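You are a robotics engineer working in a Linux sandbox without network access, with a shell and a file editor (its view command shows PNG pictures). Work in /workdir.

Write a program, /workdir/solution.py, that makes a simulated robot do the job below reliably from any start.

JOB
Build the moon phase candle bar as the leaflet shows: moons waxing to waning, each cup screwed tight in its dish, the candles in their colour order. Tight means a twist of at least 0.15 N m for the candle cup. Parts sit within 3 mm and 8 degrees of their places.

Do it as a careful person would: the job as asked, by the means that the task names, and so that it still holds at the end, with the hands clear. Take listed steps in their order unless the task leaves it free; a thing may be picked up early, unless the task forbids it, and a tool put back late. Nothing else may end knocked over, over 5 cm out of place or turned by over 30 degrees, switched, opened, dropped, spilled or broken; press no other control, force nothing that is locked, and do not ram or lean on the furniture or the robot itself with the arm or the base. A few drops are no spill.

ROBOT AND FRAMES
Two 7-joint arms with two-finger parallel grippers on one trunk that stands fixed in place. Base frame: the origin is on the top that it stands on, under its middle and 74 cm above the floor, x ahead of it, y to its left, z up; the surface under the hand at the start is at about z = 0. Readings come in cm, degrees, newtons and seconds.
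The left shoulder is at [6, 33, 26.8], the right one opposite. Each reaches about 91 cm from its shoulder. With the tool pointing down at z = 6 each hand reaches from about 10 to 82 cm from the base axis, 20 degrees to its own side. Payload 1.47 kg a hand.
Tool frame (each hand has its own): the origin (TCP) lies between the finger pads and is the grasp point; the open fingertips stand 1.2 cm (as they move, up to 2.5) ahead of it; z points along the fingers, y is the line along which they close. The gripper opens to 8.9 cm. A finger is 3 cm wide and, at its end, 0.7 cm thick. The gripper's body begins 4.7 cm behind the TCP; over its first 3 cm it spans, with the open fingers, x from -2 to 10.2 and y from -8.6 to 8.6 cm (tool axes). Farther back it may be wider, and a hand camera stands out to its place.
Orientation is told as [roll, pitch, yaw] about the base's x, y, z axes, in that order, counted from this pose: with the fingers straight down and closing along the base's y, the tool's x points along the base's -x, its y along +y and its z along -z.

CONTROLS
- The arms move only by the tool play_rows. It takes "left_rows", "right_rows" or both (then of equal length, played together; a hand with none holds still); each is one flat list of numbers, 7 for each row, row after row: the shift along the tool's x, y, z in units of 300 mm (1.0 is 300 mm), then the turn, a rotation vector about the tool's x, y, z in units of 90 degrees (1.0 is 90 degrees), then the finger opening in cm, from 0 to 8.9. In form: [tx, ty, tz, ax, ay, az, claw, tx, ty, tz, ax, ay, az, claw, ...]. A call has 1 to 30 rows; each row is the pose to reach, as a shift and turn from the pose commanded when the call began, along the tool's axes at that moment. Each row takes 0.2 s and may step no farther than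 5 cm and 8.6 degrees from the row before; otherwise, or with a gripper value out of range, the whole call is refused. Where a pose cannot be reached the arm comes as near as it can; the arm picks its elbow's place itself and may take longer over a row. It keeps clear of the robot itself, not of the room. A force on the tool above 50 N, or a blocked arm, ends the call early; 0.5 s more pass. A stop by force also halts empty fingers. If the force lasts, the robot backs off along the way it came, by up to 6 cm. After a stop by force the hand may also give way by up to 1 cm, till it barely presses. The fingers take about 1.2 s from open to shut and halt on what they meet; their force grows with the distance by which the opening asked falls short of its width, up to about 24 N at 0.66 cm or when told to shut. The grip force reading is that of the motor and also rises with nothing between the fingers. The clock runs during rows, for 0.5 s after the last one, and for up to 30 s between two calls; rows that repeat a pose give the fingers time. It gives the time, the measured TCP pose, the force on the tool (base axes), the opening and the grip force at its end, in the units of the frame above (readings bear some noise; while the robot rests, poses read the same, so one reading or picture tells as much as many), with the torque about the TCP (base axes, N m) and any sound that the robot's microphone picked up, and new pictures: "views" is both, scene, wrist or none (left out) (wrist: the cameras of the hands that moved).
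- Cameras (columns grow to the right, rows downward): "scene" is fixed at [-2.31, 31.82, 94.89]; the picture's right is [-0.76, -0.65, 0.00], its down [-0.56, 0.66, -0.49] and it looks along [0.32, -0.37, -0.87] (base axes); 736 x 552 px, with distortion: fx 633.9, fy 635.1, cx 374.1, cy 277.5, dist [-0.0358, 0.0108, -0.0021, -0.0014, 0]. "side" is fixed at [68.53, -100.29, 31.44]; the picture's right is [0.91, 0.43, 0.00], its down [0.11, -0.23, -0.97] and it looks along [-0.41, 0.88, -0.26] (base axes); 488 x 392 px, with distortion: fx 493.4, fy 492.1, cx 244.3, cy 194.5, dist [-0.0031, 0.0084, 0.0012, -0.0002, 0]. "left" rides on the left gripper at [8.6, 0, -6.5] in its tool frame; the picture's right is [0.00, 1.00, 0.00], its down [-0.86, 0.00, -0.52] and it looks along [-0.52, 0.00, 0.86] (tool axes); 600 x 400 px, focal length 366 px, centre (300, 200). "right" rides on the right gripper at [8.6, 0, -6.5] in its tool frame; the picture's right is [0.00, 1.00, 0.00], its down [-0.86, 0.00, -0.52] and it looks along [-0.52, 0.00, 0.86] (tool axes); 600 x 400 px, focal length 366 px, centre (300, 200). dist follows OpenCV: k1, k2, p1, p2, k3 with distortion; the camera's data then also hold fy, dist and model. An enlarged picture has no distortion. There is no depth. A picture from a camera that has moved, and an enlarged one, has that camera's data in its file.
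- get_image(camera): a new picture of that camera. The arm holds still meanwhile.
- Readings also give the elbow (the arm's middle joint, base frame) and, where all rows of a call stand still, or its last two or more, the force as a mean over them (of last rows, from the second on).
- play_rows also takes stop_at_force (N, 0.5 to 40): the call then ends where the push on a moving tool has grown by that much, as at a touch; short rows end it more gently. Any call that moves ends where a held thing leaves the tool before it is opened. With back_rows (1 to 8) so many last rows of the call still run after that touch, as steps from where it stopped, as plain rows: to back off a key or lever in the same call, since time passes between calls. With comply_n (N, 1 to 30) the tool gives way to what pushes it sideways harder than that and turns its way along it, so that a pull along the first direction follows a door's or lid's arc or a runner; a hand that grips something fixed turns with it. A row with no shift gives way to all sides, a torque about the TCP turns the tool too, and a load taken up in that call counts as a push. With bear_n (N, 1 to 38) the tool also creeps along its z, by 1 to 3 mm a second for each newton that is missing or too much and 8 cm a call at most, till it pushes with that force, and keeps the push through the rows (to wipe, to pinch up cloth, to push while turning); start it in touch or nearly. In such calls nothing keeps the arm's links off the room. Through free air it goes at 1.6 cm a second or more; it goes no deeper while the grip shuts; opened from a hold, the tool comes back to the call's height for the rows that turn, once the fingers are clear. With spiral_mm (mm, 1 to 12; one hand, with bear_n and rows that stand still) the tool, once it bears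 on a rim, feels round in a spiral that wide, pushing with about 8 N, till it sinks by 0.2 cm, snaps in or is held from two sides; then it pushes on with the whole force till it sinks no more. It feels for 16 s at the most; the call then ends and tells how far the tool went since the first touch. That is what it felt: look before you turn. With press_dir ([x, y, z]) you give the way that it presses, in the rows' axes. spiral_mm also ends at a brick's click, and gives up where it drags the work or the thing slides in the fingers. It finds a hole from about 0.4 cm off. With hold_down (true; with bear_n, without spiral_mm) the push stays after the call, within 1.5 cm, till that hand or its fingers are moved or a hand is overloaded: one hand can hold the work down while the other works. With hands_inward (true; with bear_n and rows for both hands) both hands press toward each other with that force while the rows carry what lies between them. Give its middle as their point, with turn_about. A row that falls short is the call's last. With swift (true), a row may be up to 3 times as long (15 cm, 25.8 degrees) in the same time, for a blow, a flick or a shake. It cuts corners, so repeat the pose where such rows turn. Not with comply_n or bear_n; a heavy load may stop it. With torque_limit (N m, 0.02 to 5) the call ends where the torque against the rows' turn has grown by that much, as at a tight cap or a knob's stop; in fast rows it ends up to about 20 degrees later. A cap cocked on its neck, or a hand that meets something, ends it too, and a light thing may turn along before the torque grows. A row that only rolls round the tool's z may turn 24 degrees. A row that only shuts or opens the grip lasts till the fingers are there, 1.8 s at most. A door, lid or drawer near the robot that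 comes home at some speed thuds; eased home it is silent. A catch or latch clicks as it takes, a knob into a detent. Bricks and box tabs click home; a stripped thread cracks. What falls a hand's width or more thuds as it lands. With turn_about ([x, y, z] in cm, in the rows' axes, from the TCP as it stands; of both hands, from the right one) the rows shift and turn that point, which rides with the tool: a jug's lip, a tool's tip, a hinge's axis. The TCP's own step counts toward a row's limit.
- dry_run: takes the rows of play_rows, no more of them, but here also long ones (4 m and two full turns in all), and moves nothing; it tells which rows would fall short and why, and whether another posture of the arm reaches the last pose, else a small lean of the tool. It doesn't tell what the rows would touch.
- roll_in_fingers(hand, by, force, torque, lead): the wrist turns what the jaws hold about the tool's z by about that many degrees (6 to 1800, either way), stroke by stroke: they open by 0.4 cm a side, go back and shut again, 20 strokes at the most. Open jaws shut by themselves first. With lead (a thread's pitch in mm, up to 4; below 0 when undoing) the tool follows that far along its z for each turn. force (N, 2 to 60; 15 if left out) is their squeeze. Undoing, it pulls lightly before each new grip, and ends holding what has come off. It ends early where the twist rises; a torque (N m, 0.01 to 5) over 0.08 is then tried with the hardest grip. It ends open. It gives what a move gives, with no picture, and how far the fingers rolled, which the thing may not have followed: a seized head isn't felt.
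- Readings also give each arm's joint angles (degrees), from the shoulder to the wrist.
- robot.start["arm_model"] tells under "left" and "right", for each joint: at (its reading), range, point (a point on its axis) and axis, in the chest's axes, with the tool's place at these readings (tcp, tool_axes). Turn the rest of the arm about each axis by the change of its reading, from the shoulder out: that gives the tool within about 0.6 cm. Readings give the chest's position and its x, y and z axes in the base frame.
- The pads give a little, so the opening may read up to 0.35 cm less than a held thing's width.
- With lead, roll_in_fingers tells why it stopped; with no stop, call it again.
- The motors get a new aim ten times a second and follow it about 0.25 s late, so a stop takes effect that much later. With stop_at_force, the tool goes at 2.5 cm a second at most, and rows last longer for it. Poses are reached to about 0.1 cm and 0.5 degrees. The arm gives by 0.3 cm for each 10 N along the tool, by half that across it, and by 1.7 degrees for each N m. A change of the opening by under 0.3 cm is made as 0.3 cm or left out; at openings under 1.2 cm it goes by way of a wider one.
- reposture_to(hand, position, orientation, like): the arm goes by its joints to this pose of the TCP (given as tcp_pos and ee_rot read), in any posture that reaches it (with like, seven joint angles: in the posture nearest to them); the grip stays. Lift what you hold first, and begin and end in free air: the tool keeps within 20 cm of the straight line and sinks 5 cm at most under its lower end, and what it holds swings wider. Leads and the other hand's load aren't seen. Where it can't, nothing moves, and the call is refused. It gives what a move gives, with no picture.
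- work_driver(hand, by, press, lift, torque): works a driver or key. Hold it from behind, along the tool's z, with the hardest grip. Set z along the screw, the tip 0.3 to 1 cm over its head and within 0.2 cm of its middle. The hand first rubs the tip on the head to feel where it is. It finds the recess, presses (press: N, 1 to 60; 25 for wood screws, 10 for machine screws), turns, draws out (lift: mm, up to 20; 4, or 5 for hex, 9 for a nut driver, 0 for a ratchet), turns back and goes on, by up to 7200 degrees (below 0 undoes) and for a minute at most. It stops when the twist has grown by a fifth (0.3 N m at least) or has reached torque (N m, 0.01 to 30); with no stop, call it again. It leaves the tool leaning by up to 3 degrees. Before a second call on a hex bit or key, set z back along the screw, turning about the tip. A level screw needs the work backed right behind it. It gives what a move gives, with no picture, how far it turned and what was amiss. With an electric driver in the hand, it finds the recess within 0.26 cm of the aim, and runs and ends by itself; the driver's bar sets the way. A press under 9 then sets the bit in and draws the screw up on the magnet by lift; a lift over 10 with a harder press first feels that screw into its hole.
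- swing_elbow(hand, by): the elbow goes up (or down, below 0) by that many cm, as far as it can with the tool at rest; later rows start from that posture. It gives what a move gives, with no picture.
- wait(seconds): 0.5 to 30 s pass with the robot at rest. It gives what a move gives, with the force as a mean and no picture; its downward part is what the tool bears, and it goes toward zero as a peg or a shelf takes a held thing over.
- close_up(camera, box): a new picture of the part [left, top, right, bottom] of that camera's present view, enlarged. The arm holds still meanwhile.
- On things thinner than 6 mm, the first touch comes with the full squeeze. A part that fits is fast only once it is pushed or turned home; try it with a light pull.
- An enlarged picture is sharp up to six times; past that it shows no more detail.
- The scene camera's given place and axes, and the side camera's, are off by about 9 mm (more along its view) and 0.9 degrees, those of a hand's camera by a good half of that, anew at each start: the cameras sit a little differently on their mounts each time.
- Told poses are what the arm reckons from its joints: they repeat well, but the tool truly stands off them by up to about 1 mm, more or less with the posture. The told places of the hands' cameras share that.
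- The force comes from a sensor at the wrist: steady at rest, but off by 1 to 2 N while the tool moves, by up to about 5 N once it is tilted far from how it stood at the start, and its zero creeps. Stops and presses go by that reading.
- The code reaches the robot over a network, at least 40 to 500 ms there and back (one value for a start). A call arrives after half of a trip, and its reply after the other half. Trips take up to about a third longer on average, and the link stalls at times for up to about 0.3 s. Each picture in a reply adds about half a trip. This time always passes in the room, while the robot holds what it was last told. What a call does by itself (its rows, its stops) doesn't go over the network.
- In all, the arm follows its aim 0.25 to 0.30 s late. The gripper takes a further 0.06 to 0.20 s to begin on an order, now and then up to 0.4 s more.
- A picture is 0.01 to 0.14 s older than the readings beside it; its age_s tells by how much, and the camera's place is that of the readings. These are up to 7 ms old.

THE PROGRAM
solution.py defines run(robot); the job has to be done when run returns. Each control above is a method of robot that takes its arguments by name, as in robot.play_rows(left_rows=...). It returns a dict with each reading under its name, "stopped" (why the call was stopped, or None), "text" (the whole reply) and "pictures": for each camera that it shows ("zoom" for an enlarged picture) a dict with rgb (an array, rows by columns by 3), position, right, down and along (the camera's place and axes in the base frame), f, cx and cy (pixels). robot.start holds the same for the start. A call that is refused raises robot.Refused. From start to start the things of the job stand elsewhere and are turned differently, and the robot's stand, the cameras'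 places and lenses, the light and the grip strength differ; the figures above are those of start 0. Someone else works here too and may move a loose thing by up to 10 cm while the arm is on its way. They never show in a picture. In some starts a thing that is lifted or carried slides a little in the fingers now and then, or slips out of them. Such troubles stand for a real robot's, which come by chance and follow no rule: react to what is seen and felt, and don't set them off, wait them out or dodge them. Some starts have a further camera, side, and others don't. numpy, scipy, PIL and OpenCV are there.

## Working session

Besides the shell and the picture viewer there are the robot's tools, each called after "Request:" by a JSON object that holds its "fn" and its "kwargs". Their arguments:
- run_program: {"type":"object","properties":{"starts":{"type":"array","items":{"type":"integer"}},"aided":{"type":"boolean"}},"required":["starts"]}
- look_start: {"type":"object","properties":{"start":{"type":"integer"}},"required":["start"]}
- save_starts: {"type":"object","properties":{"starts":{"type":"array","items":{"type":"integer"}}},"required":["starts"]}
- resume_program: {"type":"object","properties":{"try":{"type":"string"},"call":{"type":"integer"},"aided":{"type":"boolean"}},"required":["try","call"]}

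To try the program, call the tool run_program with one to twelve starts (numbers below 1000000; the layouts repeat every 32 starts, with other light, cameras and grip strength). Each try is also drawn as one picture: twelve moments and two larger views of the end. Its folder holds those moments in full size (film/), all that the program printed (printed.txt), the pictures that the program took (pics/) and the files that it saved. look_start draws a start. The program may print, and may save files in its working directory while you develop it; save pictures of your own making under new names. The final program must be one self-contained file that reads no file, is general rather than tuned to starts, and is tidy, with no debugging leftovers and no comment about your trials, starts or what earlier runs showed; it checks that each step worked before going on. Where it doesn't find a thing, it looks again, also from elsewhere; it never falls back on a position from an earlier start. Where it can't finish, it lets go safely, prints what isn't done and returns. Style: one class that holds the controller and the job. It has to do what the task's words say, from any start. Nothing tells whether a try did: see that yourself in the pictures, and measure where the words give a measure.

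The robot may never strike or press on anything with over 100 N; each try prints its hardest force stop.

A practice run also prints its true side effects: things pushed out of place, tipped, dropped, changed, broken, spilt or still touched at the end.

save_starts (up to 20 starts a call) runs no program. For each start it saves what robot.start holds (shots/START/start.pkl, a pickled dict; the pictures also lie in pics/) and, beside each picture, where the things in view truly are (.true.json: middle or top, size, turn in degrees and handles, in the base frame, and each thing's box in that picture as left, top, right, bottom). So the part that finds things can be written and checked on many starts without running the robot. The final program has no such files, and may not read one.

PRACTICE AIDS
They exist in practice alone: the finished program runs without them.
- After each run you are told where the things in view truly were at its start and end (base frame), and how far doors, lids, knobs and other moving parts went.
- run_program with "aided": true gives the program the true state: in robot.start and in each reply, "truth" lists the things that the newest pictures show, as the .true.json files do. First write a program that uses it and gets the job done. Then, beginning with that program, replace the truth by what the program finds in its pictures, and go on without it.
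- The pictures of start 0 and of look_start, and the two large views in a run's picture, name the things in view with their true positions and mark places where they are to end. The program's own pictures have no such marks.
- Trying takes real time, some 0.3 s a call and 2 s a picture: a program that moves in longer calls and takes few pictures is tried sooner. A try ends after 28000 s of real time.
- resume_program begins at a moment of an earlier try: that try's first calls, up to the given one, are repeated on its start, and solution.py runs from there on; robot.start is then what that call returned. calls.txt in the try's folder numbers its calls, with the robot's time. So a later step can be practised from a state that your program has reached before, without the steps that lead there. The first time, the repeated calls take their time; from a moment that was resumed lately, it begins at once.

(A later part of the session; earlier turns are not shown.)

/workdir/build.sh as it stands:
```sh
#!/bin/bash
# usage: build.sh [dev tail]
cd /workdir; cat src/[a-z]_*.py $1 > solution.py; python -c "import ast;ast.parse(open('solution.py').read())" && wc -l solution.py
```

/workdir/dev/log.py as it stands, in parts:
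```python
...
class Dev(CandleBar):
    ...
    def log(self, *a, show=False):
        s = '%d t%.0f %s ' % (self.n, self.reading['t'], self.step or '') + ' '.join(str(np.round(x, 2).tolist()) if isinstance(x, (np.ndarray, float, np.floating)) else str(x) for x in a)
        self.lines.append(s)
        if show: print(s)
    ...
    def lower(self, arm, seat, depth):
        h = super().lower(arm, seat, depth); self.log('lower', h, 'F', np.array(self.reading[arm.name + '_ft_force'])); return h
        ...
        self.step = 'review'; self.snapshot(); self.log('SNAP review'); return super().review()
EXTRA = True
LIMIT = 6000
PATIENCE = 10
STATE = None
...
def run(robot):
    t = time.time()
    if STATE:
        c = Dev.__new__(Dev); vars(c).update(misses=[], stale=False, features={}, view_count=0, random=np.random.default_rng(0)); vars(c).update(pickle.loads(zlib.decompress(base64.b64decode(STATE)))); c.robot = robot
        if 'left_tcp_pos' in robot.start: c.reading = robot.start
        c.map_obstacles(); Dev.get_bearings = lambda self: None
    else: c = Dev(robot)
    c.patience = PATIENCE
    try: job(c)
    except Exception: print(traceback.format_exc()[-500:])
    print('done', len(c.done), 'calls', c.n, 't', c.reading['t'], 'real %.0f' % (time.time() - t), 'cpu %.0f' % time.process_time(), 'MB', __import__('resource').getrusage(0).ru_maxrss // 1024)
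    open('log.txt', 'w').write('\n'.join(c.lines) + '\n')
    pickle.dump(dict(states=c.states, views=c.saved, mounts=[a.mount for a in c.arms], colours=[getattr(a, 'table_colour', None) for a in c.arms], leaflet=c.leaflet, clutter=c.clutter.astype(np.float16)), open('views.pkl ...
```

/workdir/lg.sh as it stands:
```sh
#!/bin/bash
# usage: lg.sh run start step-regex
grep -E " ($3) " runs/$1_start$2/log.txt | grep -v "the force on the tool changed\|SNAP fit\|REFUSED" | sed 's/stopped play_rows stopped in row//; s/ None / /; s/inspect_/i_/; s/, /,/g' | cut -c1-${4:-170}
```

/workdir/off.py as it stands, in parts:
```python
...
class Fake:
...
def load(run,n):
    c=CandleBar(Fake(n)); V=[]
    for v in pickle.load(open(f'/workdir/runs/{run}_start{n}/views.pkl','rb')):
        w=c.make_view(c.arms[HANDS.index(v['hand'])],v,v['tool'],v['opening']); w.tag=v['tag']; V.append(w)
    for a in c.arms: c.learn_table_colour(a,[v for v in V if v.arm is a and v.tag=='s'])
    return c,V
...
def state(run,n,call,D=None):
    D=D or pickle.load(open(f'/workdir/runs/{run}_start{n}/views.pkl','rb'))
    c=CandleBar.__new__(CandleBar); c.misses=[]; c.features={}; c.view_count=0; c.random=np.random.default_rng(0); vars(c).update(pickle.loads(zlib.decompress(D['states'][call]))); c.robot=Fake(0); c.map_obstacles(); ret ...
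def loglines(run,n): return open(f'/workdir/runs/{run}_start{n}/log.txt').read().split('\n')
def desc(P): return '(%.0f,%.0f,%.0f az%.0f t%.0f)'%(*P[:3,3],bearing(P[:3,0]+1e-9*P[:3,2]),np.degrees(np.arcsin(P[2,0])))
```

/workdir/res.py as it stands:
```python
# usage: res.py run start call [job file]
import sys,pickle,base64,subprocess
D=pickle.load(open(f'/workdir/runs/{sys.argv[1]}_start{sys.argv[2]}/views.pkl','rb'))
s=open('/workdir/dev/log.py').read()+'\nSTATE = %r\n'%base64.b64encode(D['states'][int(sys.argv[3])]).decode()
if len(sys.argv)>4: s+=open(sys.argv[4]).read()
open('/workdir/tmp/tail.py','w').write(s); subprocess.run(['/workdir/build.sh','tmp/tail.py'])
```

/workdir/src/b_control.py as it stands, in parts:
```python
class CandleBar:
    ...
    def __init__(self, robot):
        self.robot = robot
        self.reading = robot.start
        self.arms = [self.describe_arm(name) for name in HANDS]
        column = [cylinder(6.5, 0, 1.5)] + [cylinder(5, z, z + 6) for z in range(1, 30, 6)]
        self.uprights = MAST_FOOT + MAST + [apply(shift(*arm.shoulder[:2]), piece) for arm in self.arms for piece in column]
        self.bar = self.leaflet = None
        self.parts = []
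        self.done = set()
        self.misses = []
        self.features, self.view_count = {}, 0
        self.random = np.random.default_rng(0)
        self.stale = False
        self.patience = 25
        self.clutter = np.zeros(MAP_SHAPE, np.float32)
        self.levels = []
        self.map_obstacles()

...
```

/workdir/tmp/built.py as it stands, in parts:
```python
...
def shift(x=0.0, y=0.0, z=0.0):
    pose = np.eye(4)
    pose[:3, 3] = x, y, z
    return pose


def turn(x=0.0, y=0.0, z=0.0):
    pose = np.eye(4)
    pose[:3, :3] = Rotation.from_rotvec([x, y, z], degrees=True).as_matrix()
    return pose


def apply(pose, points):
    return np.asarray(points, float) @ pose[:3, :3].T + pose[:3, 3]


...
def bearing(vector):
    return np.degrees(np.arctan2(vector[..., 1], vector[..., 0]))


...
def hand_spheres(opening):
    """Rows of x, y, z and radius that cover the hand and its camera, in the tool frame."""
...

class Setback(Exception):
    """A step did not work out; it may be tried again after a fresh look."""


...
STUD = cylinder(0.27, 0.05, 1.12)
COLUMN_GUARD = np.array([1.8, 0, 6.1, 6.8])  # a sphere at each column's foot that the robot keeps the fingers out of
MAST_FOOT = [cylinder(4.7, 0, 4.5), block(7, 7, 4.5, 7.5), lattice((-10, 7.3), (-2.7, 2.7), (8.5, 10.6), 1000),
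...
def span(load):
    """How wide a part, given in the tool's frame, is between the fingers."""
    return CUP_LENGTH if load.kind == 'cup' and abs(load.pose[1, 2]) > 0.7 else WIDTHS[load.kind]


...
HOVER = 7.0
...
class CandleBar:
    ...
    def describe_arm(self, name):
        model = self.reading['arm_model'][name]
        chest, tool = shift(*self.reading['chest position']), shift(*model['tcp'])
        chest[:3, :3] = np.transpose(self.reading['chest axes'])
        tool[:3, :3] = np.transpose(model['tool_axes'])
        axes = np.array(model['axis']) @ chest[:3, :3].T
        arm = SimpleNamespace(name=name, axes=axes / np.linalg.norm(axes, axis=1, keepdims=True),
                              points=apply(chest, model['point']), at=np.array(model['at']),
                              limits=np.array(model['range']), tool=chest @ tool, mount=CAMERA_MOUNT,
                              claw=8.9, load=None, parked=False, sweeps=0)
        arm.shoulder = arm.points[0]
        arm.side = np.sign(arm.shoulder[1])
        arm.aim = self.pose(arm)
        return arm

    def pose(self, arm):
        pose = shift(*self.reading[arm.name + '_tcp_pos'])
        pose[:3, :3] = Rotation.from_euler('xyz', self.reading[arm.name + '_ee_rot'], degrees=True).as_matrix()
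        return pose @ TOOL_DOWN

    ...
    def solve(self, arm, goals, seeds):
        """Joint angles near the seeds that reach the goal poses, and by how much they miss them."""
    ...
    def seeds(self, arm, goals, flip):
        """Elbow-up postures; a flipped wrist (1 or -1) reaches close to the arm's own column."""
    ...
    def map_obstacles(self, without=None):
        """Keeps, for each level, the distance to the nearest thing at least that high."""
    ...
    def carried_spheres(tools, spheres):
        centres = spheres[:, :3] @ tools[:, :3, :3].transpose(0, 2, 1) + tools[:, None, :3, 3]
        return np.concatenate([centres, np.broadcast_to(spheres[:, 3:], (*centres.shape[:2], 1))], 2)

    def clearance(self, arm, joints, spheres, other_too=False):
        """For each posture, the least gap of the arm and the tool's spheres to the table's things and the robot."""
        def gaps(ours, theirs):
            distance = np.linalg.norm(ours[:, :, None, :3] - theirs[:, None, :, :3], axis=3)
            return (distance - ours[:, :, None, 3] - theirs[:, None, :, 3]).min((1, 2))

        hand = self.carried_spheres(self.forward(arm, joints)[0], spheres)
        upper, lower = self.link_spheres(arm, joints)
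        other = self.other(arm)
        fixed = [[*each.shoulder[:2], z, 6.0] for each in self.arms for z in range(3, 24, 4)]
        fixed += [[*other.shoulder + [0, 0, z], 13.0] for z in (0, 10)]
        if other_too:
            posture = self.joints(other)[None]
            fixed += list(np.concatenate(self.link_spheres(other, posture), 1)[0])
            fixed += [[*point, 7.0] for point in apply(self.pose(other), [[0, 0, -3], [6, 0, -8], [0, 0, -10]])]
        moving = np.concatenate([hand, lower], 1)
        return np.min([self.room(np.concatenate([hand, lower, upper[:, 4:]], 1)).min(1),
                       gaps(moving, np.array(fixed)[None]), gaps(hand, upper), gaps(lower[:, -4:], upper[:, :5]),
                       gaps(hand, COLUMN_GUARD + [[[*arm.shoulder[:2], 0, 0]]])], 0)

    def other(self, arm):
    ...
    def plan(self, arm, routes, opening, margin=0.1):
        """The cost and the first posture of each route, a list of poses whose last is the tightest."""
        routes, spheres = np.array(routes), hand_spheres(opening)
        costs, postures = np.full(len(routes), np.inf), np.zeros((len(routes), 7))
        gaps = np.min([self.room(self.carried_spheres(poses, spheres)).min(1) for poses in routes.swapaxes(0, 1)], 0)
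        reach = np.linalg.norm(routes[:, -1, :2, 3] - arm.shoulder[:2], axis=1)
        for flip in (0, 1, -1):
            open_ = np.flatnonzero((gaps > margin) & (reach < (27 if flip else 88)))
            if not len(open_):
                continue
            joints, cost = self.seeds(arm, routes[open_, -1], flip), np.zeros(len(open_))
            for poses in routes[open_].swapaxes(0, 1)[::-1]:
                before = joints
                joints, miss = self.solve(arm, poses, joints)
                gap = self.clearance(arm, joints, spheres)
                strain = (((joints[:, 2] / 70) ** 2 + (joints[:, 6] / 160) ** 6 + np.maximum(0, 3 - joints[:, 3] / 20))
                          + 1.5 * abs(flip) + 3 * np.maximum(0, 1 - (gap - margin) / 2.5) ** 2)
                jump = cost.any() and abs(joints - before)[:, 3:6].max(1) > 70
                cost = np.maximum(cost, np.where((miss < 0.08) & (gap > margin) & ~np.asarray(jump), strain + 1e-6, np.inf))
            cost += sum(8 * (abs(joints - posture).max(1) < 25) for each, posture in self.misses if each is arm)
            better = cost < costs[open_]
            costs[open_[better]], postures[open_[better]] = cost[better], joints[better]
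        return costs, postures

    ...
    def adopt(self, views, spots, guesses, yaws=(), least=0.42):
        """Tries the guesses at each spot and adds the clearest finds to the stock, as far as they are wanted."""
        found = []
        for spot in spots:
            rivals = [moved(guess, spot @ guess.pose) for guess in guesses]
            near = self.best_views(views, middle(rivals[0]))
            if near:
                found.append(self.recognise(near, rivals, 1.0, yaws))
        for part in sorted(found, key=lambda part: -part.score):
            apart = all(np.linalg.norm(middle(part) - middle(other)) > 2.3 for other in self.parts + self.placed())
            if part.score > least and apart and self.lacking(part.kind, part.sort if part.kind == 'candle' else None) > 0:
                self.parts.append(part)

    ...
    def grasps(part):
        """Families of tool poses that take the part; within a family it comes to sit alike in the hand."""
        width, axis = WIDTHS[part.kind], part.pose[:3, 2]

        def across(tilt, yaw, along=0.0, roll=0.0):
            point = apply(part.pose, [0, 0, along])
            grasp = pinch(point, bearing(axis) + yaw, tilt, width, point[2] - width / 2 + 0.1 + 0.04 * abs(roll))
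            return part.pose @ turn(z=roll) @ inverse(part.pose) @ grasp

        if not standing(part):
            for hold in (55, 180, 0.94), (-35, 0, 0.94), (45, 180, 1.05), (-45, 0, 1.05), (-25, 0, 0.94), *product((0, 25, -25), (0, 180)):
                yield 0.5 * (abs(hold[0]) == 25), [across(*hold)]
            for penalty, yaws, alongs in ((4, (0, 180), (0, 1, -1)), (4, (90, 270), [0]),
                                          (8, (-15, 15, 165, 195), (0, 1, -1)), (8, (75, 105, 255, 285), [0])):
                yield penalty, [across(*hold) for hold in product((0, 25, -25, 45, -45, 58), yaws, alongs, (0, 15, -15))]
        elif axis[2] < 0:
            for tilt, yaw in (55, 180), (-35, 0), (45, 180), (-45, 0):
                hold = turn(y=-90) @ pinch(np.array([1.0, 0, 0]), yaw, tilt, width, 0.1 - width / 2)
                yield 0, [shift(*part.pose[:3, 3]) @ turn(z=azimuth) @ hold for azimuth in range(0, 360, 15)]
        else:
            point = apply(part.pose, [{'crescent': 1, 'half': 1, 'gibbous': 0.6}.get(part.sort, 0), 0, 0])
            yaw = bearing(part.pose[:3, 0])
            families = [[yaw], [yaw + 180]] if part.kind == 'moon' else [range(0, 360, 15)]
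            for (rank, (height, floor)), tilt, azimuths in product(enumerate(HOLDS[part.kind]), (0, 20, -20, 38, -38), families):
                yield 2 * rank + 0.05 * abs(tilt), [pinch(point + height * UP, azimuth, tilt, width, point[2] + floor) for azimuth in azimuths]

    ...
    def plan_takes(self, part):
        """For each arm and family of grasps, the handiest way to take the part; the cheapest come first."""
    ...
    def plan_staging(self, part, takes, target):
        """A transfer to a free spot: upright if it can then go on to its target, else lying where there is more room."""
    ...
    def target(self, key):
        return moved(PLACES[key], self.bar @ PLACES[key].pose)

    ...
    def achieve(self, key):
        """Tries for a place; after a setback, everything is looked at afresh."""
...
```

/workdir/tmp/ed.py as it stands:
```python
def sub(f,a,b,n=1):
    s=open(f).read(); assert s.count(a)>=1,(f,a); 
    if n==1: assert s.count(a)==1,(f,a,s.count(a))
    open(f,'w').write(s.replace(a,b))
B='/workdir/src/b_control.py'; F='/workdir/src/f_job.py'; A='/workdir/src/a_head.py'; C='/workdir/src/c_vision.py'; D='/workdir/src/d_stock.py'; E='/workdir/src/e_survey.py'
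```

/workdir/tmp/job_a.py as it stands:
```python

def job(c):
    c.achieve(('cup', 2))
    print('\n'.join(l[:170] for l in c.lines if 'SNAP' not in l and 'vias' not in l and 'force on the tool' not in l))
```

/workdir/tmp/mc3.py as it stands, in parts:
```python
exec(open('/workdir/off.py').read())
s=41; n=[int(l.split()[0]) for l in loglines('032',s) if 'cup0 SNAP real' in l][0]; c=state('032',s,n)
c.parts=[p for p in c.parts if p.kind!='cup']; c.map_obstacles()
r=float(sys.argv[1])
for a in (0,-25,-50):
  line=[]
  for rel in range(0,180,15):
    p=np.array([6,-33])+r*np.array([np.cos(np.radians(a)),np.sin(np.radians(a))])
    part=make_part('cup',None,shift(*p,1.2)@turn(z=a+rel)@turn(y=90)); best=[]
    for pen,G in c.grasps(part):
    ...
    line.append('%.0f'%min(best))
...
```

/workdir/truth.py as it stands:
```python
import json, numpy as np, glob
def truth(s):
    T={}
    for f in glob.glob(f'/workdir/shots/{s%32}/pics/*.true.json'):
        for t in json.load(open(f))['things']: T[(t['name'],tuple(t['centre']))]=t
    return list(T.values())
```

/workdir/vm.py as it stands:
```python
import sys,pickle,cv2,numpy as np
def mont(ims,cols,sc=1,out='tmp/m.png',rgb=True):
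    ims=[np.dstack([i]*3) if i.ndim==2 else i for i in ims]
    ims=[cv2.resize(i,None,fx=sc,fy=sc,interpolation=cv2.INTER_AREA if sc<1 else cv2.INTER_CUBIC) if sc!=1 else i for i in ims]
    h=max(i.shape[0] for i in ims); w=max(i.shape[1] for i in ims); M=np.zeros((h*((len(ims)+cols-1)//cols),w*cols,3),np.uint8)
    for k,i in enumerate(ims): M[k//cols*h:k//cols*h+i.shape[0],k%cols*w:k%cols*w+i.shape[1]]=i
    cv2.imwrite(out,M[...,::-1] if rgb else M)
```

Request:
{"fn": "resume_program", "kwargs": {"try": "041_start78", "call": 442}}

```text
start 78: the program ran to its end; ended at 1129 s after 215 calls; force stops 0; side effects: none; picture: runs/047_start78/film.png
truly, at the start (base frame, cm): candle bar middle [24.6, -9.8, 1.7], turned -89.0 degrees; crescent moon middle [38.5, 11.6, 4.1], turned -90.0 degrees; half moon middle [41.7, -41.4, 4.1], turned 76.0 degrees; gibbous moon middle [38.5, 22.8, 4.1], turned -90.0 degrees; full moon middle [38.5, 17.8, 4.1], turned -90.0 degrees; gibbous moon middle [43.2, -35.7, 4.1], turned -104.0 degrees; half moon middle [38.5, 7.1, 4.1], turned 90.0 degrees; crescent moon middle [44.9, -28.9, 4.1], turned -104.0 degrees; drip dish middle [54.7, 11.6, 0.6], turned 3.0 degrees; drip dish middle [26.3, 28.1, 0.6], turned -84.0 degrees; drip dish middle [7.7, -9.4, 0.6], turned -59.0 degrees; drip dish middle [8.7, -23.2, 0.6], turned 138.0 degrees; chime candle middle [36.1, -11.3, 5.6], turned -94.0 degrees; chime candle middle [36.4, -6.1, 5.6], turned -94.0 degrees; chime candle middle [35.7, -16.4, 5.6], turned -94.0 degrees; chime candle middle [36.8, -0.9, 5.6], turned -94.0 degrees
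truly, at the end (base frame, cm): candle bar middle [24.7, -9.9, 1.7], turned -89.0 degrees; crescent moon middle [28.2, 7.0, 4.3], turned -90.0 degrees; half moon middle [28.4, -20.9, 4.3], turned 90.0 degrees; gibbous moon middle [28.3, -4.6, 4.3], turned -90.0 degrees; full moon middle [28.3, -9.8, 4.3], turned -90.0 degrees; gibbous moon middle [28.4, -15.1, 4.3], turned 91.0 degrees; half moon middle [28.2, 1.2, 4.3], turned -90.0 degrees; crescent moon middle [28.4, -26.7, 4.3], turned 90.0 degrees; drip dish middle [22.3, -4.9, 2.7], turned -72.0 degrees; drip dish middle [22.2, 5.2, 2.7], turned -148.0 degrees; drip dish middle [22.4, -14.9, 2.8], turned 136.0 degrees; drip dish middle [22.4, -24.8, 2.8], turned -176.0 degrees; chime candle middle [36.1, -11.3, 5.6], turned -94.0 degrees; chime candle middle [36.4, -6.1, 5.6], turned -94.0 degrees; chime candle middle [35.7, -16.4, 5.6], turned -94.0 degrees; chime candle middle [36.8, -0.9, 5.6], turned -94.0 degrees
cup 3: no way was found to bring the cup to its place
cup 3: no way was found to bring the cup to its place
cup 3: no way was found to bring the cup to its place
cup 3: no way was found to bring the cup to its place
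cup 3: no way was found to bring the cup to its place
449 t852 cup2 sight inspect_cup cup None [15.64, -35.18, 1.2] ax [-0.34, 0.94, 0.0] d [0.0, 0.0] score 0.91
451 t854 cup2 sight inspect_cup cup None [15.64, -35.16, 1.2] ax [-0.32, 0.95, 0.0] d [-0.01, 0.02] score 0.89
451 t854 cup2 SETBACK no way was found to bring the cup to its place
495 t904 cup2 bar d [0.0, -0.05] 0.11
495 t904 cup2 stock 20 4s cagr(36,-11)70 caye(36,-6)70 care(36,-16)68 cabl(37,-1)75 cu(16,-35)85 cu(18,-48)80
500 t917 cup2 sight inspect_cup cup None [15.62, -35.17, 1.2] ax [-0.31, 0.95, 0.0] d [0.0, -0.01] score 0.91
502 t919 cup2 sight inspect_cup cup None [15.64, -35.16, 1.2] ax [-0.32, 0.95, 0.0] d [0.01, 0.0] score 0.89
502 t919 cup2 SETBACK no way was found to bring the cup to its place
546 t972 cup2 bar d [0.0, -0.0] -0.04
546 t972 cup2 stock 20 5s cagr(36,-11)65 caye(36,-6)69 care(36,-16)67 cabl(37,-1)74 cu(16,-35)83 cu(18,-48)80
551 t986 cup2 sight inspect_cup cup None [15.6, -35.16, 1.2] ax [-0.31, 0.95, 0.0] d [-0.07, 0.04] score 0.9
553 t988 cup2 sight inspect_cup cup None [15.63, -35.14, 1.2] ax [-0.31, 0.95, 0.0] d [0.02, 0.02] score 0.89
553 t988 cup2 SETBACK no way was found to bring the cup to its place
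597 t1041 cup2 bar d [-0.0, 0.02] -0.0
597 t1041 cup2 stock 20 4s cagr(36,-11)70 caye(36,-6)68 care(36,-16)69 cabl(37,-1)76 cu(16,-35)84 cu(18,-48)80
602 t1054 cup2 sight inspect_cup cup None [15.62, -35.19, 1.2] ax [-0.33, 0.94, 0.0] d [-0.04, -0.01] score 0.91
604 t1056 cup2 sight inspect_cup cup None [15.63, -35.17, 1.2] ax [-0.31, 0.95, 0.0] d [0.01, 0.03] score 0.89
604 t1056 cup2 SETBACK no way was found to bring the cup to its place
648 t1108 cup2 bar d [-0.01, -0.02] 0.02
648 t1108 cup2 stock 20 4s cagr(36,-11)69 caye(36,-6)69 care(36,-16)67 cabl(37,-1)74 cu(16,-35)84 cu(18,-48)80
653 t1120 cup2 sight inspect_cup cup None [15.61, -35.18, 1.2] ax [-0.33, 0.94, 0.0] d [-0.01, -0.05] score 0.9
655 t1123 cup2 sight inspect_cup cup None [15.62, -35.17, 1.2] ax [-0.32, 0.95, 0.0] d [0.01, 0.02] score 0.89
655 t1123 cup2 SETBACK no way was found to bring the cup to its place
done 13 calls 657 t 1128.6 real 686 cpu 36 MB 260
```

```bash
cd /workdir && cat > tmp/d78.py <<'EOF'
exec(open('/workdir/off.py').read())
c=state('041',78,451) if 0 else state('041',78,458)
part=min([p for p in c.parts if p.kind=='cup'],key=lambda p:np.linalg.norm(p.pose[:2,3]-[15.6,-35.2])); c.misses=[]
c.map_obstacles(part); arm=c.arms[1]
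print([round(k.cost,1) for k in c.plan_takes(part)[:5]])
fam=list(c.grasps(part))[-3][1]
sp=hand_spheres(4.2)
for g in fam[::3]:
    R=[g@shift(z=-HOVER),shift(z=HOVER)@g,g]
    room=[c.room(c.carried_spheres(r[None],sp))[0] for r in R]
    w=apply(g,sp[room[2].argmin(),:3])
    q,miss=c.solve(arm,g[None],c.seeds(arm,g[None],0))
    guard=(np.linalg.norm(apply(g,sp[:,:3])-[7.8,-33,6.1],axis=1)-sp[:,3]-6.8).min()
    print(desc(g),np.array([r.min() for r in room]),w,'guard %.2f'%guard,q[0].round(),'miss %.2f'%miss[0],c.clearance(arm,q,sp))
im=np.uint8(np.clip(c.clutter*40,0,255)); 
lv=c.levels[0][1]; im=np.dstack([im,np.uint8(255*(lv<0.01)),im*0])[60:260,180:340]
cv2.imwrite('tmp/v.png',cv2.resize(im[::-1,::-1],None,fx=3,fy=3,interpolation=cv2.INTER_NEAREST))
EOF
python tmp/d78.py
```

```text
[np.float64(inf), np.float64(inf), np.float64(inf), np.float64(inf), np.float64(inf)]
(16,-35,3 az19 t-0) [9.42 9.42 0.3 ] [ 13.07 -32.37   4.32] guard -2.29 [  24. -108.  -90.  185.  -83.  114.   11.] miss 4.23 [-1.44]
(16,-35,3 az-161 t0) [9.6 9.6 0.3] [ 13.07 -32.37   4.32] guard -2.29 [   1. -108.  -95.  188.  -86.  112.  171.] miss 4.17 [-3.17]
(15,-35,3 az19 t25) [ 8.14  8.79 -0.2 ] [ 12.36 -34.04   3.93] guard -5.18 [-138. -109.   84.  187.   82.  139. -166.] miss 6.21 [-3.53]
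(16,-35,3 az-161 t25) [7.49 9.22 0.4 ] [ 13.05 -33.07   1.48] guard -0.47 [ -4. -25.   8. 178.  -4.  53. 167.] miss 1.22 [-0.53]
(16,-35,3 az19 t-25) [3.72 4.51 0.4 ] [ 27.62 -31.01   6.79] guard -0.47 [ 62. -96. -88. 173. -73. 116.  40.] miss 0.04 [-0.44]
(15,-35,3 az-161 t-25) [ 6.6   6.99 -0.2 ] [ 12.36 -34.04   3.93] guard -5.18 [-138. -109.   84.  187.   82.  139.   14.] miss 6.21 [-3.54]
(15,-35,3 az19 t45) [ 5.1   7.15 -0.2 ] [ 12.1  -34.13   3.09] guard -6.77 [-119.  -16.   -1.  186.   31.   58. -169.] miss 3.49 [-12.99]
(16,-35,3 az-161 t45) [2.67 5.51 0.15] [ 12.77 -33.16   2.31] guard -0.72 [-70.  -9.  80. 165.   1.  61. 167.] miss 0.00 [-0.7]
(16,-35,3 az19 t-45) [ 1.95  0.65 -2.04] [ 28.24 -30.8    2.36] guard -0.72 [  7.  -2.   0. 165. -10.  62.  -4.] miss 0.00 [-2.04]
(15,-35,3 az-161 t-45) [ 2.8   2.61 -1.63] [  2.97 -39.49   2.36] guard -6.77 [-168. -109.  111.  181.   88.  155.  -26.] miss 2.54 [-6.21]
(15,-35,3 az19 t58) [-0.2  5.  -1.4] [  4.75 -37.93   4.  ] guard -6.90 [ -28.  -13. -117.  180.    8.   52. -167.] miss 1.87 [-10.03]
(16,-35,3 az-161 t58) [ 0.22  3.13 -0.51] [ 28.19 -27.11   8.09] guard -0.87 [ 52.  18. -40. 155.   2.  69. 167.] miss 0.00 [-0.92]
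```

View /workdir/tmp/v.png

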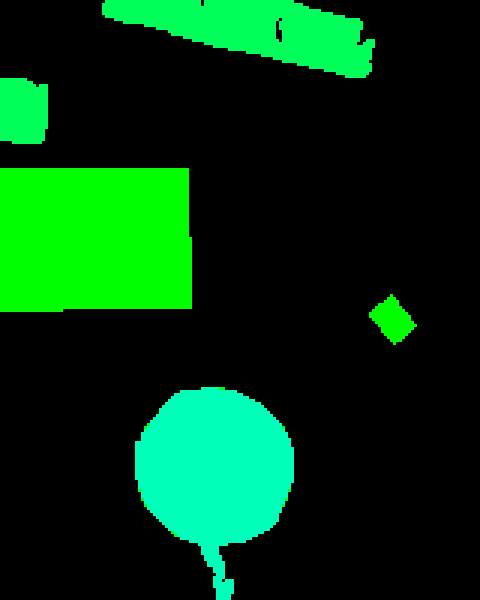

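```bash
cd /workdir && python - <<'EOF'
exec(open('/workdir/tmp/ed.py').read())
sub(F,"""        def across(tilt, yaw, along=0.0, roll=0.0):
            point = apply(part.pose, [0, 0, along])
""","""        def across(tilt, yaw, ahead=0.0, roll=0.0):
            point = apply(shift(*part.pose[:3, 3]) @ turn(z=bearing(axis) + yaw), [ahead, 0, 0])
""")
sub(F,"(55, 180, 0.94), (-35, 0, 0.94), (45, 180, 1.05), (-45, 0, 1.05)","(55, 180, -0.94), (-35, 0, 0.94), (45, 180, -1.05), (-45, 0, 1.05)")
sub(F,"""            for penalty, yaws, alongs in ((4, (0, 180), (0, 1, -1)), (4, (90, 270), [0]),
                                          (8, (-15, 15, 165, 195), (0, 1, -1)), (8, (75, 105, 255, 285), [0])):
                yield penalty, [across(*hold) for hold in product((0, 25, -25, 45, -45, 58), yaws, alongs, (0, 15, -15))]
""","""            for penalty, yaws in (4, (0, 180)), (4, (90, 270)), (8, (-15, 15, 165, 195)), (8, (75, 105, 255, 285)):
                rolls = (0, 15, -15) if 180 > yaws[0] % 180 + 60 > 45 and abs(yaws[0]) < 45 else [0]
                yield penalty, [across(*hold) for hold in product((0, 25, -25, 35, -35, 45, -45, 58), yaws, (0, 0.9, -0.9), rolls)]
""")
sub(F,"if 180 > yaws[0] % 180 + 60 > 45 and abs(yaws[0]) < 45 else","if yaws[0] < 45 else")
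EOF
cat > tmp/d78.py <<'EOF'
exec(open('/workdir/off.py').read())
c=state('041',78,458)
part=min([p for p in c.parts if p.kind=='cup'],key=lambda p:np.linalg.norm(p.pose[:2,3]-[15.6,-35.2])); c.misses=[]
c.map_obstacles(part); K=c.plan_takes(part)
for k in K[:4]: print(round(k.cost,1),desc(k.grasp),k.posture.round(),span(k.load),k.load.pose[:3,3])
t=c.plan_staging(part,K,c.target(('cup',2))); print(t.cost, t.cost<99 and desc(t.goals[0]))
EOF
(python tmp/mc3.py 9.7 > tmp/m1.txt &  python tmp/d78.py > tmp/m2.txt; wait); cat tmp/m1.txt tmp/m2.txt
```

```text
9.7 0 ['2', '3', '11', 'inf', '11', '7', '6', '7', '11', 'inf', '11', '7']
9.7 -25 ['2', '3', '11', '11', '7', '6', '6', '7', '11', '11', '7', '6']
9.7 -50 ['1', '2', '3', '7', '6', '5', '5', '6', '8', '7', '6', '4']
10.6 (17,-35,3 az4 t-35) [ -2. -17.   0. 161.  -3.  71.  -4.] 3.1 [-0.2   0.    2.34]
inf (16,-37,3 az109 t55) [0. 0. 0. 0. 0. 0. 0.] 2.4 [-0.29  0.    2.3 ]
inf (16,-37,3 az109 t55) [0. 0. 0. 0. 0. 0. 0.] 2.4 [-0.29  0.    2.3 ]
inf (16,-37,3 az-71 t-35) [0. 0. 0. 0. 0. 0. 0.] 2.4 [-0.23 -0.    2.36]
11.419258317738844 (30,-40,1 az60 t-90)
```

```bash
cd /workdir && python - <<'EOF'
exec(open('/workdir/tmp/ed.py').read())
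sub(A,"COLUMN_GUARD = np.array([1.8, 0, 6.1, 6.8])  # a sphere at each column's foot that the robot keeps the fingers out of","COLUMN_GUARD = np.array([1.8, 0, 6.1, 6.3])  # the robot keeps its fingers out of about this sphere at each column's foot")
sub(B,"""        def gaps(ours, theirs):
            distance = np.linalg.norm(ours[:, :, None, :3] - theirs[:, None, :, :3], axis=3)
            return (distance - ours[:, :, None, 3] - theirs[:, None, :, 3]).min((1, 2))

""","")
sub(B,"""                       gaps(moving, np.array(fixed)[None]), gaps(hand, upper), gaps(lower[:, -4:], upper[:, :5]),
                       gaps(hand, COLUMN_GUARD + [[[*arm.shoulder[:2], 0, 0]]])], 0)
""","""                       apart(moving, np.array(fixed)[None]), apart(hand, upper), apart(hand, arm.guard),
                       apart(lower[:, -4:], upper[:, :5])], 0)
""")
sub(B,"""        arm.side = np.sign(arm.shoulder[1])
""","""        arm.side = np.sign(arm.shoulder[1])
        arm.guard = COLUMN_GUARD + [[[*arm.shoulder[:2], 0, 0]]]
""")
sub(B,"""                          + 1.5 * abs(flip) + 3 * np.maximum(0, 1 - (gap - margin) / 2.5) ** 2)
""","""                          + 1.5 * abs(flip) + 3 * np.maximum(0, 1 - (gap - margin) / 2.5) ** 2
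                          + 8 * (apart(self.carried_spheres(poses, spheres), arm.guard) < 0.6))
""")
sub(A,"""

class Setback(Exception):""","""

def apart(ours, theirs):
    \"\"\"For each pair of sets of spheres, the least gap between the two.\"\"\"
    distance = np.linalg.norm(ours[:, :, None, :3] - theirs[:, None, :, :3], axis=3)
    return (distance - ours[:, :, None, 3] - theirs[:, None, :, 3]).min((1, 2))


class Setback(Exception):""")
sub(D,"""            apart = all(""","""            alone = all(""")
sub(D,"least and apart and","least and alone and")
sub('dev/log.py',"        c.map_obstacles(); Dev","        for a in c.arms: a.guard = COLUMN_GUARD + [[[*a.shoulder[:2], 0, 0]]]\n        c.map_obstacles(); Dev")
sub('off.py',"c.robot=Fake(0); c.map_obstacles(); return c","c.robot=Fake(0); c.map_obstacles(); [setattr(a,'guard',COLUMN_GUARD + [[[*a.shoulder[:2], 0, 0]]]) for a in c.arms]; return c")
EOF
(python tmp/mc3.py 9.7 > tmp/m1.txt &  python tmp/d78.py > tmp/m2.txt; wait); cat tmp/m1.txt tmp/m2.txt; python res.py 041 78 442 tmp/job_a.py
```

```text
9.7 0 ['1', '2', '10', '19', '10', '6', '5', '6', '10', '19', '10', '6']
9.7 -25 ['1', '2', '10', '11', '7', '5', '5', '6', '10', '11', '7', '5']
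9.7 -50 ['1', '1', '3', '7', '6', '5', '4', '5', '7', '6', '5', '4']
9.6 (17,-35,3 az4 t-35) [ -2. -17.   0. 161.  -3.  71.  -4.] 3.1 [-0.2   0.    2.34]
16.0 (17,-35,3 az-161 t35) [-20. -21.  29. 162.   2.  71. 165.] 3.1 [0.2  0.   2.34]
18.9 (17,-36,3 az-56 t-45) [-43.  -5.   0. 155.   9.  74.   7.] 2.4 [0.09 0.   2.35]
inf (16,-37,3 az109 t55) [0. 0. 0. 0. 0. 0. 0.] 2.4 [-0.29  0.    2.3 ]
10.411525736062329 (30,-40,1 az60 t-90)
1610 solution.py
```

Request:
{"fn": "resume_program", "kwargs": {"try": "041_start78", "call": 442}}

```text
start 78: the program ran to its end; ended at 1161 s after 153 calls; force stops 0; side effects: none; picture: runs/048_start78/film.png
truly, at the start (base frame, cm): candle bar middle [24.6, -9.8, 1.7], turned -89.0 degrees; crescent moon middle [38.5, 11.6, 4.1], turned -90.0 degrees; half moon middle [41.7, -41.4, 4.1], turned 76.0 degrees; gibbous moon middle [38.5, 22.8, 4.1], turned -90.0 degrees; full moon middle [38.5, 17.8, 4.1], turned -90.0 degrees; gibbous moon middle [43.2, -35.7, 4.1], turned -104.0 degrees; half moon middle [38.5, 7.1, 4.1], turned 90.0 degrees; crescent moon middle [44.9, -28.9, 4.1], turned -104.0 degrees; drip dish middle [54.7, 11.6, 0.6], turned 3.0 degrees; drip dish middle [26.3, 28.1, 0.6], turned -84.0 degrees; drip dish middle [7.7, -9.4, 0.6], turned -59.0 degrees; drip dish middle [8.7, -23.2, 0.6], turned 138.0 degrees; chime candle middle [36.1, -11.3, 5.6], turned -94.0 degrees; chime candle middle [36.4, -6.1, 5.6], turned -94.0 degrees; chime candle middle [35.7, -16.4, 5.6], turned -94.0 degrees; chime candle middle [36.8, -0.9, 5.6], turned -94.0 degrees
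truly, at the end (base frame, cm): candle bar middle [24.7, -9.9, 1.7], turned -90.0 degrees; crescent moon middle [28.2, 7.0, 4.3], turned -90.0 degrees; half moon middle [28.4, -20.9, 4.3], turned 90.0 degrees; gibbous moon middle [28.2, -4.6, 4.3], turned -90.0 degrees; full moon middle [28.3, -9.8, 4.3], turned -90.0 degrees; gibbous moon middle [28.3, -15.1, 4.3], turned 90.0 degrees; half moon middle [28.2, 1.2, 4.3], turned -90.0 degrees; crescent moon middle [28.4, -26.7, 4.3], turned 90.0 degrees; drip dish middle [22.3, -4.9, 2.7], turned -72.0 degrees; drip dish middle [22.2, 5.2, 2.7], turned -148.0 degrees; drip dish middle [22.4, -14.9, 2.7], turned 136.0 degrees; drip dish middle [22.4, -24.8, 2.8], turned -176.0 degrees; chime candle middle [36.1, -11.3, 5.6], turned -94.0 degrees; chime candle middle [36.4, -6.1, 5.6], turned -94.0 degrees; chime candle middle [35.7, -16.4, 5.6], turned -94.0 degrees; chime candle middle [36.8, -0.9, 5.6], turned -94.0 degrees
[0.1, 0.4, 0.4]
488 t921 cup2 sight inspect_cup cup None [21.99, -58.14, 1.55] ax [0.0, 0.0, 1.0] d [-0.01, -0.14] score 0.85
490 t923 cup2 sight inspect_cup cup None [21.88, -58.12, 1.55] ax [0.0, 0.0, 1.0] d [-0.11, 0.02] score 0.86
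490 t923 cup2 take right cup None cost 0.04 tilt 0.0 q [-58, -23, 0, 161, 0, 42, 2]
494 t926 cup2 sight take cup None [21.91, -58.12, 1.55] ax [0.0, 0.0, 1.0] d [0.03, -0.01] score 0.85
498 t935 cup2 held w 2.41
500 t937 cup2 stopped reposture_to stopped (right hand): the held thing left the tool; the commanded pose [32.64, -42.74, 14.4] F [1.2, 0.3, -0.3] w 1.63
500 t937 cup2 SETBACK the arm was stopped on its way
500 t937 cup2 put back
544 t987 cup2 bar d [-0.0, -0.04] 0.07
544 t987 cup2 stock 20 4s cagr(36,-11)71 caye(36,-6)69 care(36,-16)69 cabl(37,-1)75 cu(18,-48)82 cu(26,-53)77
548 t998 cup2 sight inspect_cup cup None [18.15, -47.8, 1.2] ax [0.77, 0.64, 0.0] d [-0.1, 0.05] score 0.89
550 t1000 cup2 sight inspect_cup cup None [18.25, -47.75, 1.2] ax [0.76, 0.65, 0.0] d [0.1, 0.05] score 0.87
550 t1000 cup2 stage to [18.0, -60.0, 1.55] ax [0.0, 0.0, 1.0]
550 t1000 cup2 take right cup None cost 1.13 tilt -35.0 q [-91, -20, -1, 164, 28, 64, 28]
554 t1012 cup2 sight take cup None [18.35, -47.72, 1.2] ax [-0.74, -0.67, -0.0] d [0.1, 0.03] score 0.84
558 t1021 cup2 held w 2.41
559 t1021 cup2 REFUSED reposture_to it found no way there; nothing moved
564 t1033 cup2 lower -0.21 F [0.4, 0.6, 0.2]
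569 t1041 cup2 sight inspect_cup cup None [18.1, -60.05, 1.55] ax [0.0, 0.0, 1.0] d [0.1, -0.05] score 0.85
571 t1043 cup2 sight inspect_cup cup None [18.1, -60.01, 1.55] ax [0.0, 0.0, 1.0] d [0.01, 0.04] score 0.86
571 t1043 cup2 take right cup None cost 0.04 tilt 0.0 q [-66, -23, 0, 161, 0, 42, -6]
575 t1046 cup2 sight take cup None [18.09, -60.02, 1.55] ax [0.0, 0.0, 1.0] d [-0.01, -0.02] score 0.85
579 t1055 cup2 held w 2.41
585 t1061 cup2 bar d [0.03, -0.05] -0.36
587 t1066 cup2 lower 0.38 F [0.7, 0.5, -0.8]
588 t1069 cup2 press {} -0.02 off [-0.03, -0.03]
590 t1134 cup2 ['fingers rolled: 1000.0', 'strokes: 7'] [22.29, -14.89, 6.4] q [12, -35, 47, 172, 40, 41, 151]
591 t1158 cup2 stopped roll_in_fingers the twist at the wrist rose to the torque asked for [22.29, -14.94, 6.34] F [0.8, 0.5, 0.4] w 3.66
591 t1158 cup2 ['fingers rolled: 84.0', 'strokes: 3'] [22.29, -14.94, 6.34] q [21, -31, 35, 172, 29, 37, 94]
594 t1161 cup2 bar d [-0.04, 0.0] -0.2
594 t1161 cup2 shows ('cup', 2) [0.76]
done 14 calls 594 t 1160.9 real 804 cpu 34 MB 284
```

```bash
cd /workdir && ./lg.sh 048 78 cup2 150 | head -22; cat > tmp/job_b.py <<'EOF'

def job(c):
    c.achieve(('candle', 2)); c.achieve(('candle', 3))
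    print('\n'.join(l[:170] for l in c.lines if 'SNAP' not in l and 'vias' not in l and 'force on the tool' not in l))
EOF
python res.py 041 85 628 tmp/job_b.py
```

```text
442 t842 cup2 SNAP real 1
442 t842 cup2 vias 1
449 t854 cup2 sight i_cup cup [15.62,-35.19,1.2] ax [-0.33,0.95,0.0] d [-0.02,-0.01] score 0.91
451 t856 cup2 sight i_cup cup [15.63,-35.18,1.2] ax [-0.32,0.95,0.0] d [0.01,0.01] score 0.88
451 t856 cup2 stage to [30.0,-40.0,1.2] ax [0.5,0.87,0.0]
451 t856 cup2 take right cup cost 10.33 tilt -35.0 q [-2,-17,0,161,-3,71,-4]
455 t861 cup2 sight take cup [15.5,-35.13,1.2] ax [0.25,-0.97,-0.0] d [-0.14,0.05] score 0.91
459 t869 cup2 held w 3.0
464 t876 cup2 lower 0.36 F [0.6,0.3,0.4]
468 t881 cup2 sight i_cup cup [29.75,-40.11,1.2] ax [-0.39,0.92,0.0] d [-0.25,-0.11] score 0.87
470 t883 cup2 sight i_cup cup [29.76,-40.02,1.2] ax [-0.31,0.95,0.0] d [0.01,0.09] score 0.86
470 t883 cup2 stage to [22.0,-58.0,1.55] ax [0.0,0.0,1.0]
470 t883 cup2 take right cup cost 1.13 tilt -35.0 q [-40,2,1,141,19,68,20]
474 t894 cup2 sight take cup [29.84,-39.88,1.2] ax [0.28,-0.96,-0.0] d [0.08,0.14] score 0.86
478 t903 cup2 held w 2.37
483 t913 cup2 lower 0.22 F [0.1,0.4,0.4]
485 t916 cup2 vias 1
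488 t921 cup2 sight i_cup cup [21.99,-58.14,1.55] ax [0.0,0.0,1.0] d [-0.01,-0.14] score 0.85
490 t923 cup2 sight i_cup cup [21.88,-58.12,1.55] ax [0.0,0.0,1.0] d [-0.11,0.02] score 0.86
490 t923 cup2 take right cup cost 0.04 tilt 0.0 q [-58,-23,0,161,0,42,2]
494 t926 cup2 sight take cup [21.91,-58.12,1.55] ax [0.0,0.0,1.0] d [0.03,-0.01] score 0.85
498 t935 cup2 held w 2.41
1610 solution.py
```

Request:
{"fn": "resume_program", "kwargs": {"try": "041_start85", "call": 628}}

```text
start 85: the program ran to its end; ended at 1407 s after 38 calls; force stops 0; side effects: none; picture: runs/049_start85/film.png
truly, at the start (base frame, cm): candle bar middle [26.7, -15.2, 1.7], turned -91.0 degrees; crescent moon middle [37.9, 7.7, 4.1], turned -92.0 degrees; half moon middle [37.8, -47.3, 4.1], turned 85.0 degrees; gibbous moon middle [38.4, 18.9, 4.1], turned -92.0 degrees; full moon middle [38.2, 13.8, 4.1], turned -92.0 degrees; gibbous moon middle [38.4, -41.4, 4.1], turned -95.0 degrees; half moon middle [37.7, 3.2, 4.1], turned 88.0 degrees; crescent moon middle [39.0, -34.4, 4.1], turned -95.0 degrees; drip dish middle [18.4, 28.4, 0.6], turned -67.0 degrees; drip dish middle [51.5, 5.4, 0.6], turned -143.0 degrees; drip dish middle [19.0, -49.3, 0.6], turned 158.0 degrees; drip dish middle [50.9, -55.8, 0.6], turned 26.0 degrees; chime candle middle [40.5, -17.7, 5.6], turned -112.0 degrees; chime candle middle [42.5, -12.9, 5.6], turned -112.0 degrees; chime candle middle [38.5, -22.5, 5.6], turned -112.0 degrees; chime candle middle [44.4, -8.1, 5.6], turned -112.0 degrees
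truly, at the end (base frame, cm): candle bar middle [26.6, -15.0, 1.7], turned -91.0 degrees; crescent moon middle [30.6, 1.8, 4.3], turned -91.0 degrees; half moon middle [29.9, -26.1, 4.3], turned 88.0 degrees; gibbous moon middle [30.3, -9.8, 4.3], turned -91.0 degrees; full moon middle [30.2, -15.1, 4.3], turned -91.0 degrees; gibbous moon middle [30.1, -20.3, 4.3], turned 89.0 degrees; half moon middle [30.5, -4.0, 4.3], turned -91.0 degrees; crescent moon middle [29.8, -31.9, 4.3], turned 89.0 degrees; drip dish middle [24.5, 0.1, 2.7], turned 156.0 degrees; drip dish middle [24.3, -10.0, 2.7], turned -129.0 degrees; drip dish middle [24.1, -19.9, 2.7], turned -143.0 degrees; drip dish middle [23.9, -29.9, 2.7], turned 70.0 degrees; chime candle middle [24.6, 0.1, 8.9], turned -113.0 degrees; chime candle middle [24.3, -9.9, 8.9], turned -109.0 degrees; chime candle middle [24.1, -19.9, 8.9], turned -99.0 degrees; chime candle middle [23.8, -29.9, 8.9], turned -99.0 degrees
628 t1353 candle2 take right candle red cost 0.0 tilt 0.0 q [18, -20, 0, 149, 0, 51, 3]
633 t1357 candle2 sight take candle red [38.18, -22.45, 0.6] ax [0.0, 0.0, 1.0] d [-0.34, 0.1] score 0.75
637 t1366 candle2 held w 1.29
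642 t1368 candle2 bar d [0.06, 0.01] -0.1
644 t1374 candle2 lower 1.37 F [-0.3, -0.4, 1.0]
645 t1376 candle2 press {} 0.01 off [0.08, 0.02]
648 t1380 candle2 bar d [0.01, 0.01] 0.02
648 t1380 candle2 shows ('candle', 2) [0.73]
648 t1380 candle3 take right candle blue cost 0.62 tilt 0.0 q [33, 3, 0, 126, 0, 52, 3]
652 t1384 candle3 sight take candle blue [44.27, -8.02, 0.6] ax [0.0, 0.0, 1.0] d [-0.23, 0.1] score 0.83
656 t1392 candle3 held w 1.29
661 t1396 candle3 bar d [-0.03, 0.17] -0.2
663 t1403 candle3 lower -0.0 F [0.0, 0.1, 1.4]
666 t1406 candle3 bar d [0.02, -0.05] 0.05
666 t1406 candle3 shows ('candle', 3) [0.88]
done 19 calls 666 t 1406.4 real 89 cpu 5 MB 187
```

```bash
cd /workdir; for f in runs/0{25,31,32,36,41}_start*/log.txt; do grep -E "left the tool|not in the hand" $f | awk -v f=$(basename $(dirname $f)) '{print f, $1, $3, ($0 ~ /left the tool/ ? "left" : "notin")}' ; done | tr '\n' ';'; echo; ls runs/041_start85/pics | wc -l; ./lg.sh 041 65 cup3 150 | sed -n 1,40p | grep -B6 -A3 "met something"
```

```text
025_start1 385 cup0 left;025_start1 385 cup0 notin;025_start1 531 cup1 notin;025_start10 242 dish2 left;025_start10 242 dish2 notin;025_start10 358 cup0 notin;025_start10 448 cup1 notin;025_start10 515 cup1 notin;025_start11 306 dish0 notin;025_start11 343 dish0 left;025_start2 400 dish1 left;025_start2 400 dish1 notin;025_start2 468 dish3 notin;025_start5 280 dish1 left;025_start5 280 dish1 notin;025_start7 370 cup0 notin;025_start7 404 cup0 notin;025_start7 442 cup0 left;025_start7 442 cup0 notin;025_start7 452 cup1 left;025_start7 452 cup1 notin;025_start7 485 cup1 notin;031_start19 123 dish3 left;031_start19 289 cup3 left;031_start19 289 cup3 notin;032_start33 333 cup0 notin;032_start35 133 moon2 left;032_start35 133 moon2 notin;032_start39 286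 dish3 notin;032_start40 489 cup3 left;032_start40 489 cup3 notin;036_start74 437 cup1 notin;036_start77 421 cup1 left;036_start77 421 cup1 notin;036_start82 316 cup0 notin;036_start82 459 cup2 left;036_start82 459 cup2 notin;041_start65 222 dish0 notin;041_start68 395 cup1 left;041_start68 395 cup1 notin;041_start83 408 cup1 notin;041_start99 247 dish0 notin;
1050
599 t1473 cup3 vias 1
602 t1478 cup3 sight i_cup cup [9.35,-17.89,1.2] ax [-0.85,0.53,0.0] d [0.22,-0.02] score 0.85
602 t1478 cup3 stage to [26.0,-16.0,1.55] ax [0.0,0.0,1.0]
602 t1478 cup3 take right cup cost 3.65 tilt 55.0 q [-6,34,3,142,-153,-58,4]
603 t1488 cup3 vias 2
611 t1500 cup3 sight take cup [9.18,-17.8,1.2] ax [0.79,-0.61,-0.0] d [-0.17,0.09] score 0.81
613 t1504 cup3 SETBACK the hand met something on its way to the cup
615 t1508 cup3 SNAP survey
615 t1508 cup3 vias 1
660 t1582 cup3 bar d [0.09,0.02] -0.02
```

```bash
cd /workdir && ./lg.sh 032 35 moon2 170 | head -16; for x in "032 40" "036 77" "036 82" "041 68" "031 19" "025 10" "025 5"; do set -- $x; grep -B3 "left the tool" runs/$1_start$2/log.txt | grep -E "held w|left the tool|lower" | cut -c1-190 | sed 's/the commanded pose//; s/stopped//g'; done
```

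```text
121 t201 moon2 SNAP real 484
121 t201 moon2 vias 2
125 t207 moon2 sight i_moon moon gibbous [28.5,-35.0,2.0] ax [0.0,0.0,1.0] d [-0.07,-0.08] score 0.93
125 t207 moon2 take right moon gibbous cost 1.18 tilt -20.0 q [-26,-35,-3,164,18,61,51]
129 t211 moon2 sight take moon gibbous [28.48,-34.9,2.0] ax [0.0,0.0,1.0] d [-0.03,0.1] score 0.89
133 t220 moon2  8 (right hand): the held thing left the tool; the comma [28.51,-35.98,11.74] F [-0.1,0.2,0.0] w 0.0
133 t220 moon2 SETBACK the moon is not in the hand
135 t223 moon2 SNAP survey
160 t254 moon2 bar d [0.03,-0.15] -0.51
160 t254 moon2 stock 12 4s cagr(29,-14)64 caye(29,-9)60 care(29,-19)56 cabl(29,-4)67 mofu(29,19)77 mocr(29,13)77 mogi(30,24)75 moha(28,8)74 mogi(28,-36)74 cu(42,13)77 cu(
185 t289 moon2 bar d [-0.0,-0.03] 0.09
185 t289 moon2 stock 24 8s cagr(29,-14)63 caye(29,-9)56 care(29,-19)59 cabl(29,-4)64 mogi(29,-35)76 mocr(29,13)76 mofu(29,19)75 mogi(30,24)73 moha(28,8)71 cu(42,13)76 cu(
185 t289 moon2 SNAP real 667
185 t289 moon2 vias 1
189 t302 moon2 sight i_moon moon gibbous [28.53,-34.97,2.0] ax [0.0,0.0,1.0] d [0.02,-0.13] score 0.93
189 t302 moon2 take right moon gibbous cost 1.18 tilt -20.0 q [-26,-35,-3,164,18,61,51]
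489 t1032 cup3  play_rows  in row 5 (right hand): the held thing left the tool; the comma [39.16, -46.06, 5.67] F [0.1, 0.2, 0.1] w 1.64
421 t768 cup1  play_rows  in row 8 (right hand): the held thing left the tool; the comma [3.64, -11.0, 7.49] F [0.2, 0.1, 0.0] w 1.64
459 t1107 cup2  play_rows  in row 6 (left hand): the held thing left the tool; the comman [13.82, 16.81, 6.18] F [0.2, -1.2, 0.0] w 1.37
395 t828 cup1  play_rows  in row 6 (left hand): the held thing left the tool; the comman [48.07, 53.99, 7.57] F [-0.2, 0.1, 0.0] w 1.65
121 t181 dish3 held w 5.17
123 t183 dish3  reposture_to  (right hand): the held thing left the tool;  [20.51, -39.55, 12.06] F [-0.6, 0.6, 0.0] w 4.4
289 t550 cup3  play_rows  in row 6 (right hand): the held thing left the tool; the comma [6.2, -61.69, 6.88] F [-0.7, 0.7, 0.1] w 1.32
242 t492 dish2  play_rows  in row 6 (right hand): the held thing left the tool; the comma [8.81, -44.05, 6.48] F [0.1, 0.3, 0.1] w 4.35
280 t444 dish1  play_rows  in row 10 (left hand): the held thing left the tool; the comma [9.88, -9.69, 9.56] F [0.1, -0.1, 0.1] w 4.08
```

```bash
cd /workdir && sed -i 's/self.patience = 25/self.patience = 12/' src/b_control.py && sed -i 's/^EXTRA = True/EXTRA = False/; s/^PATIENCE = 10/PATIENCE = 12/; s/^LIMIT = 6000/LIMIT = 5400/' dev/log.py && ./build.sh dev/log.py && python -m pyflakes solution.py 2>/dev/null | head; cp -r src tmp/src_050
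```

```text
1604 solution.py
```

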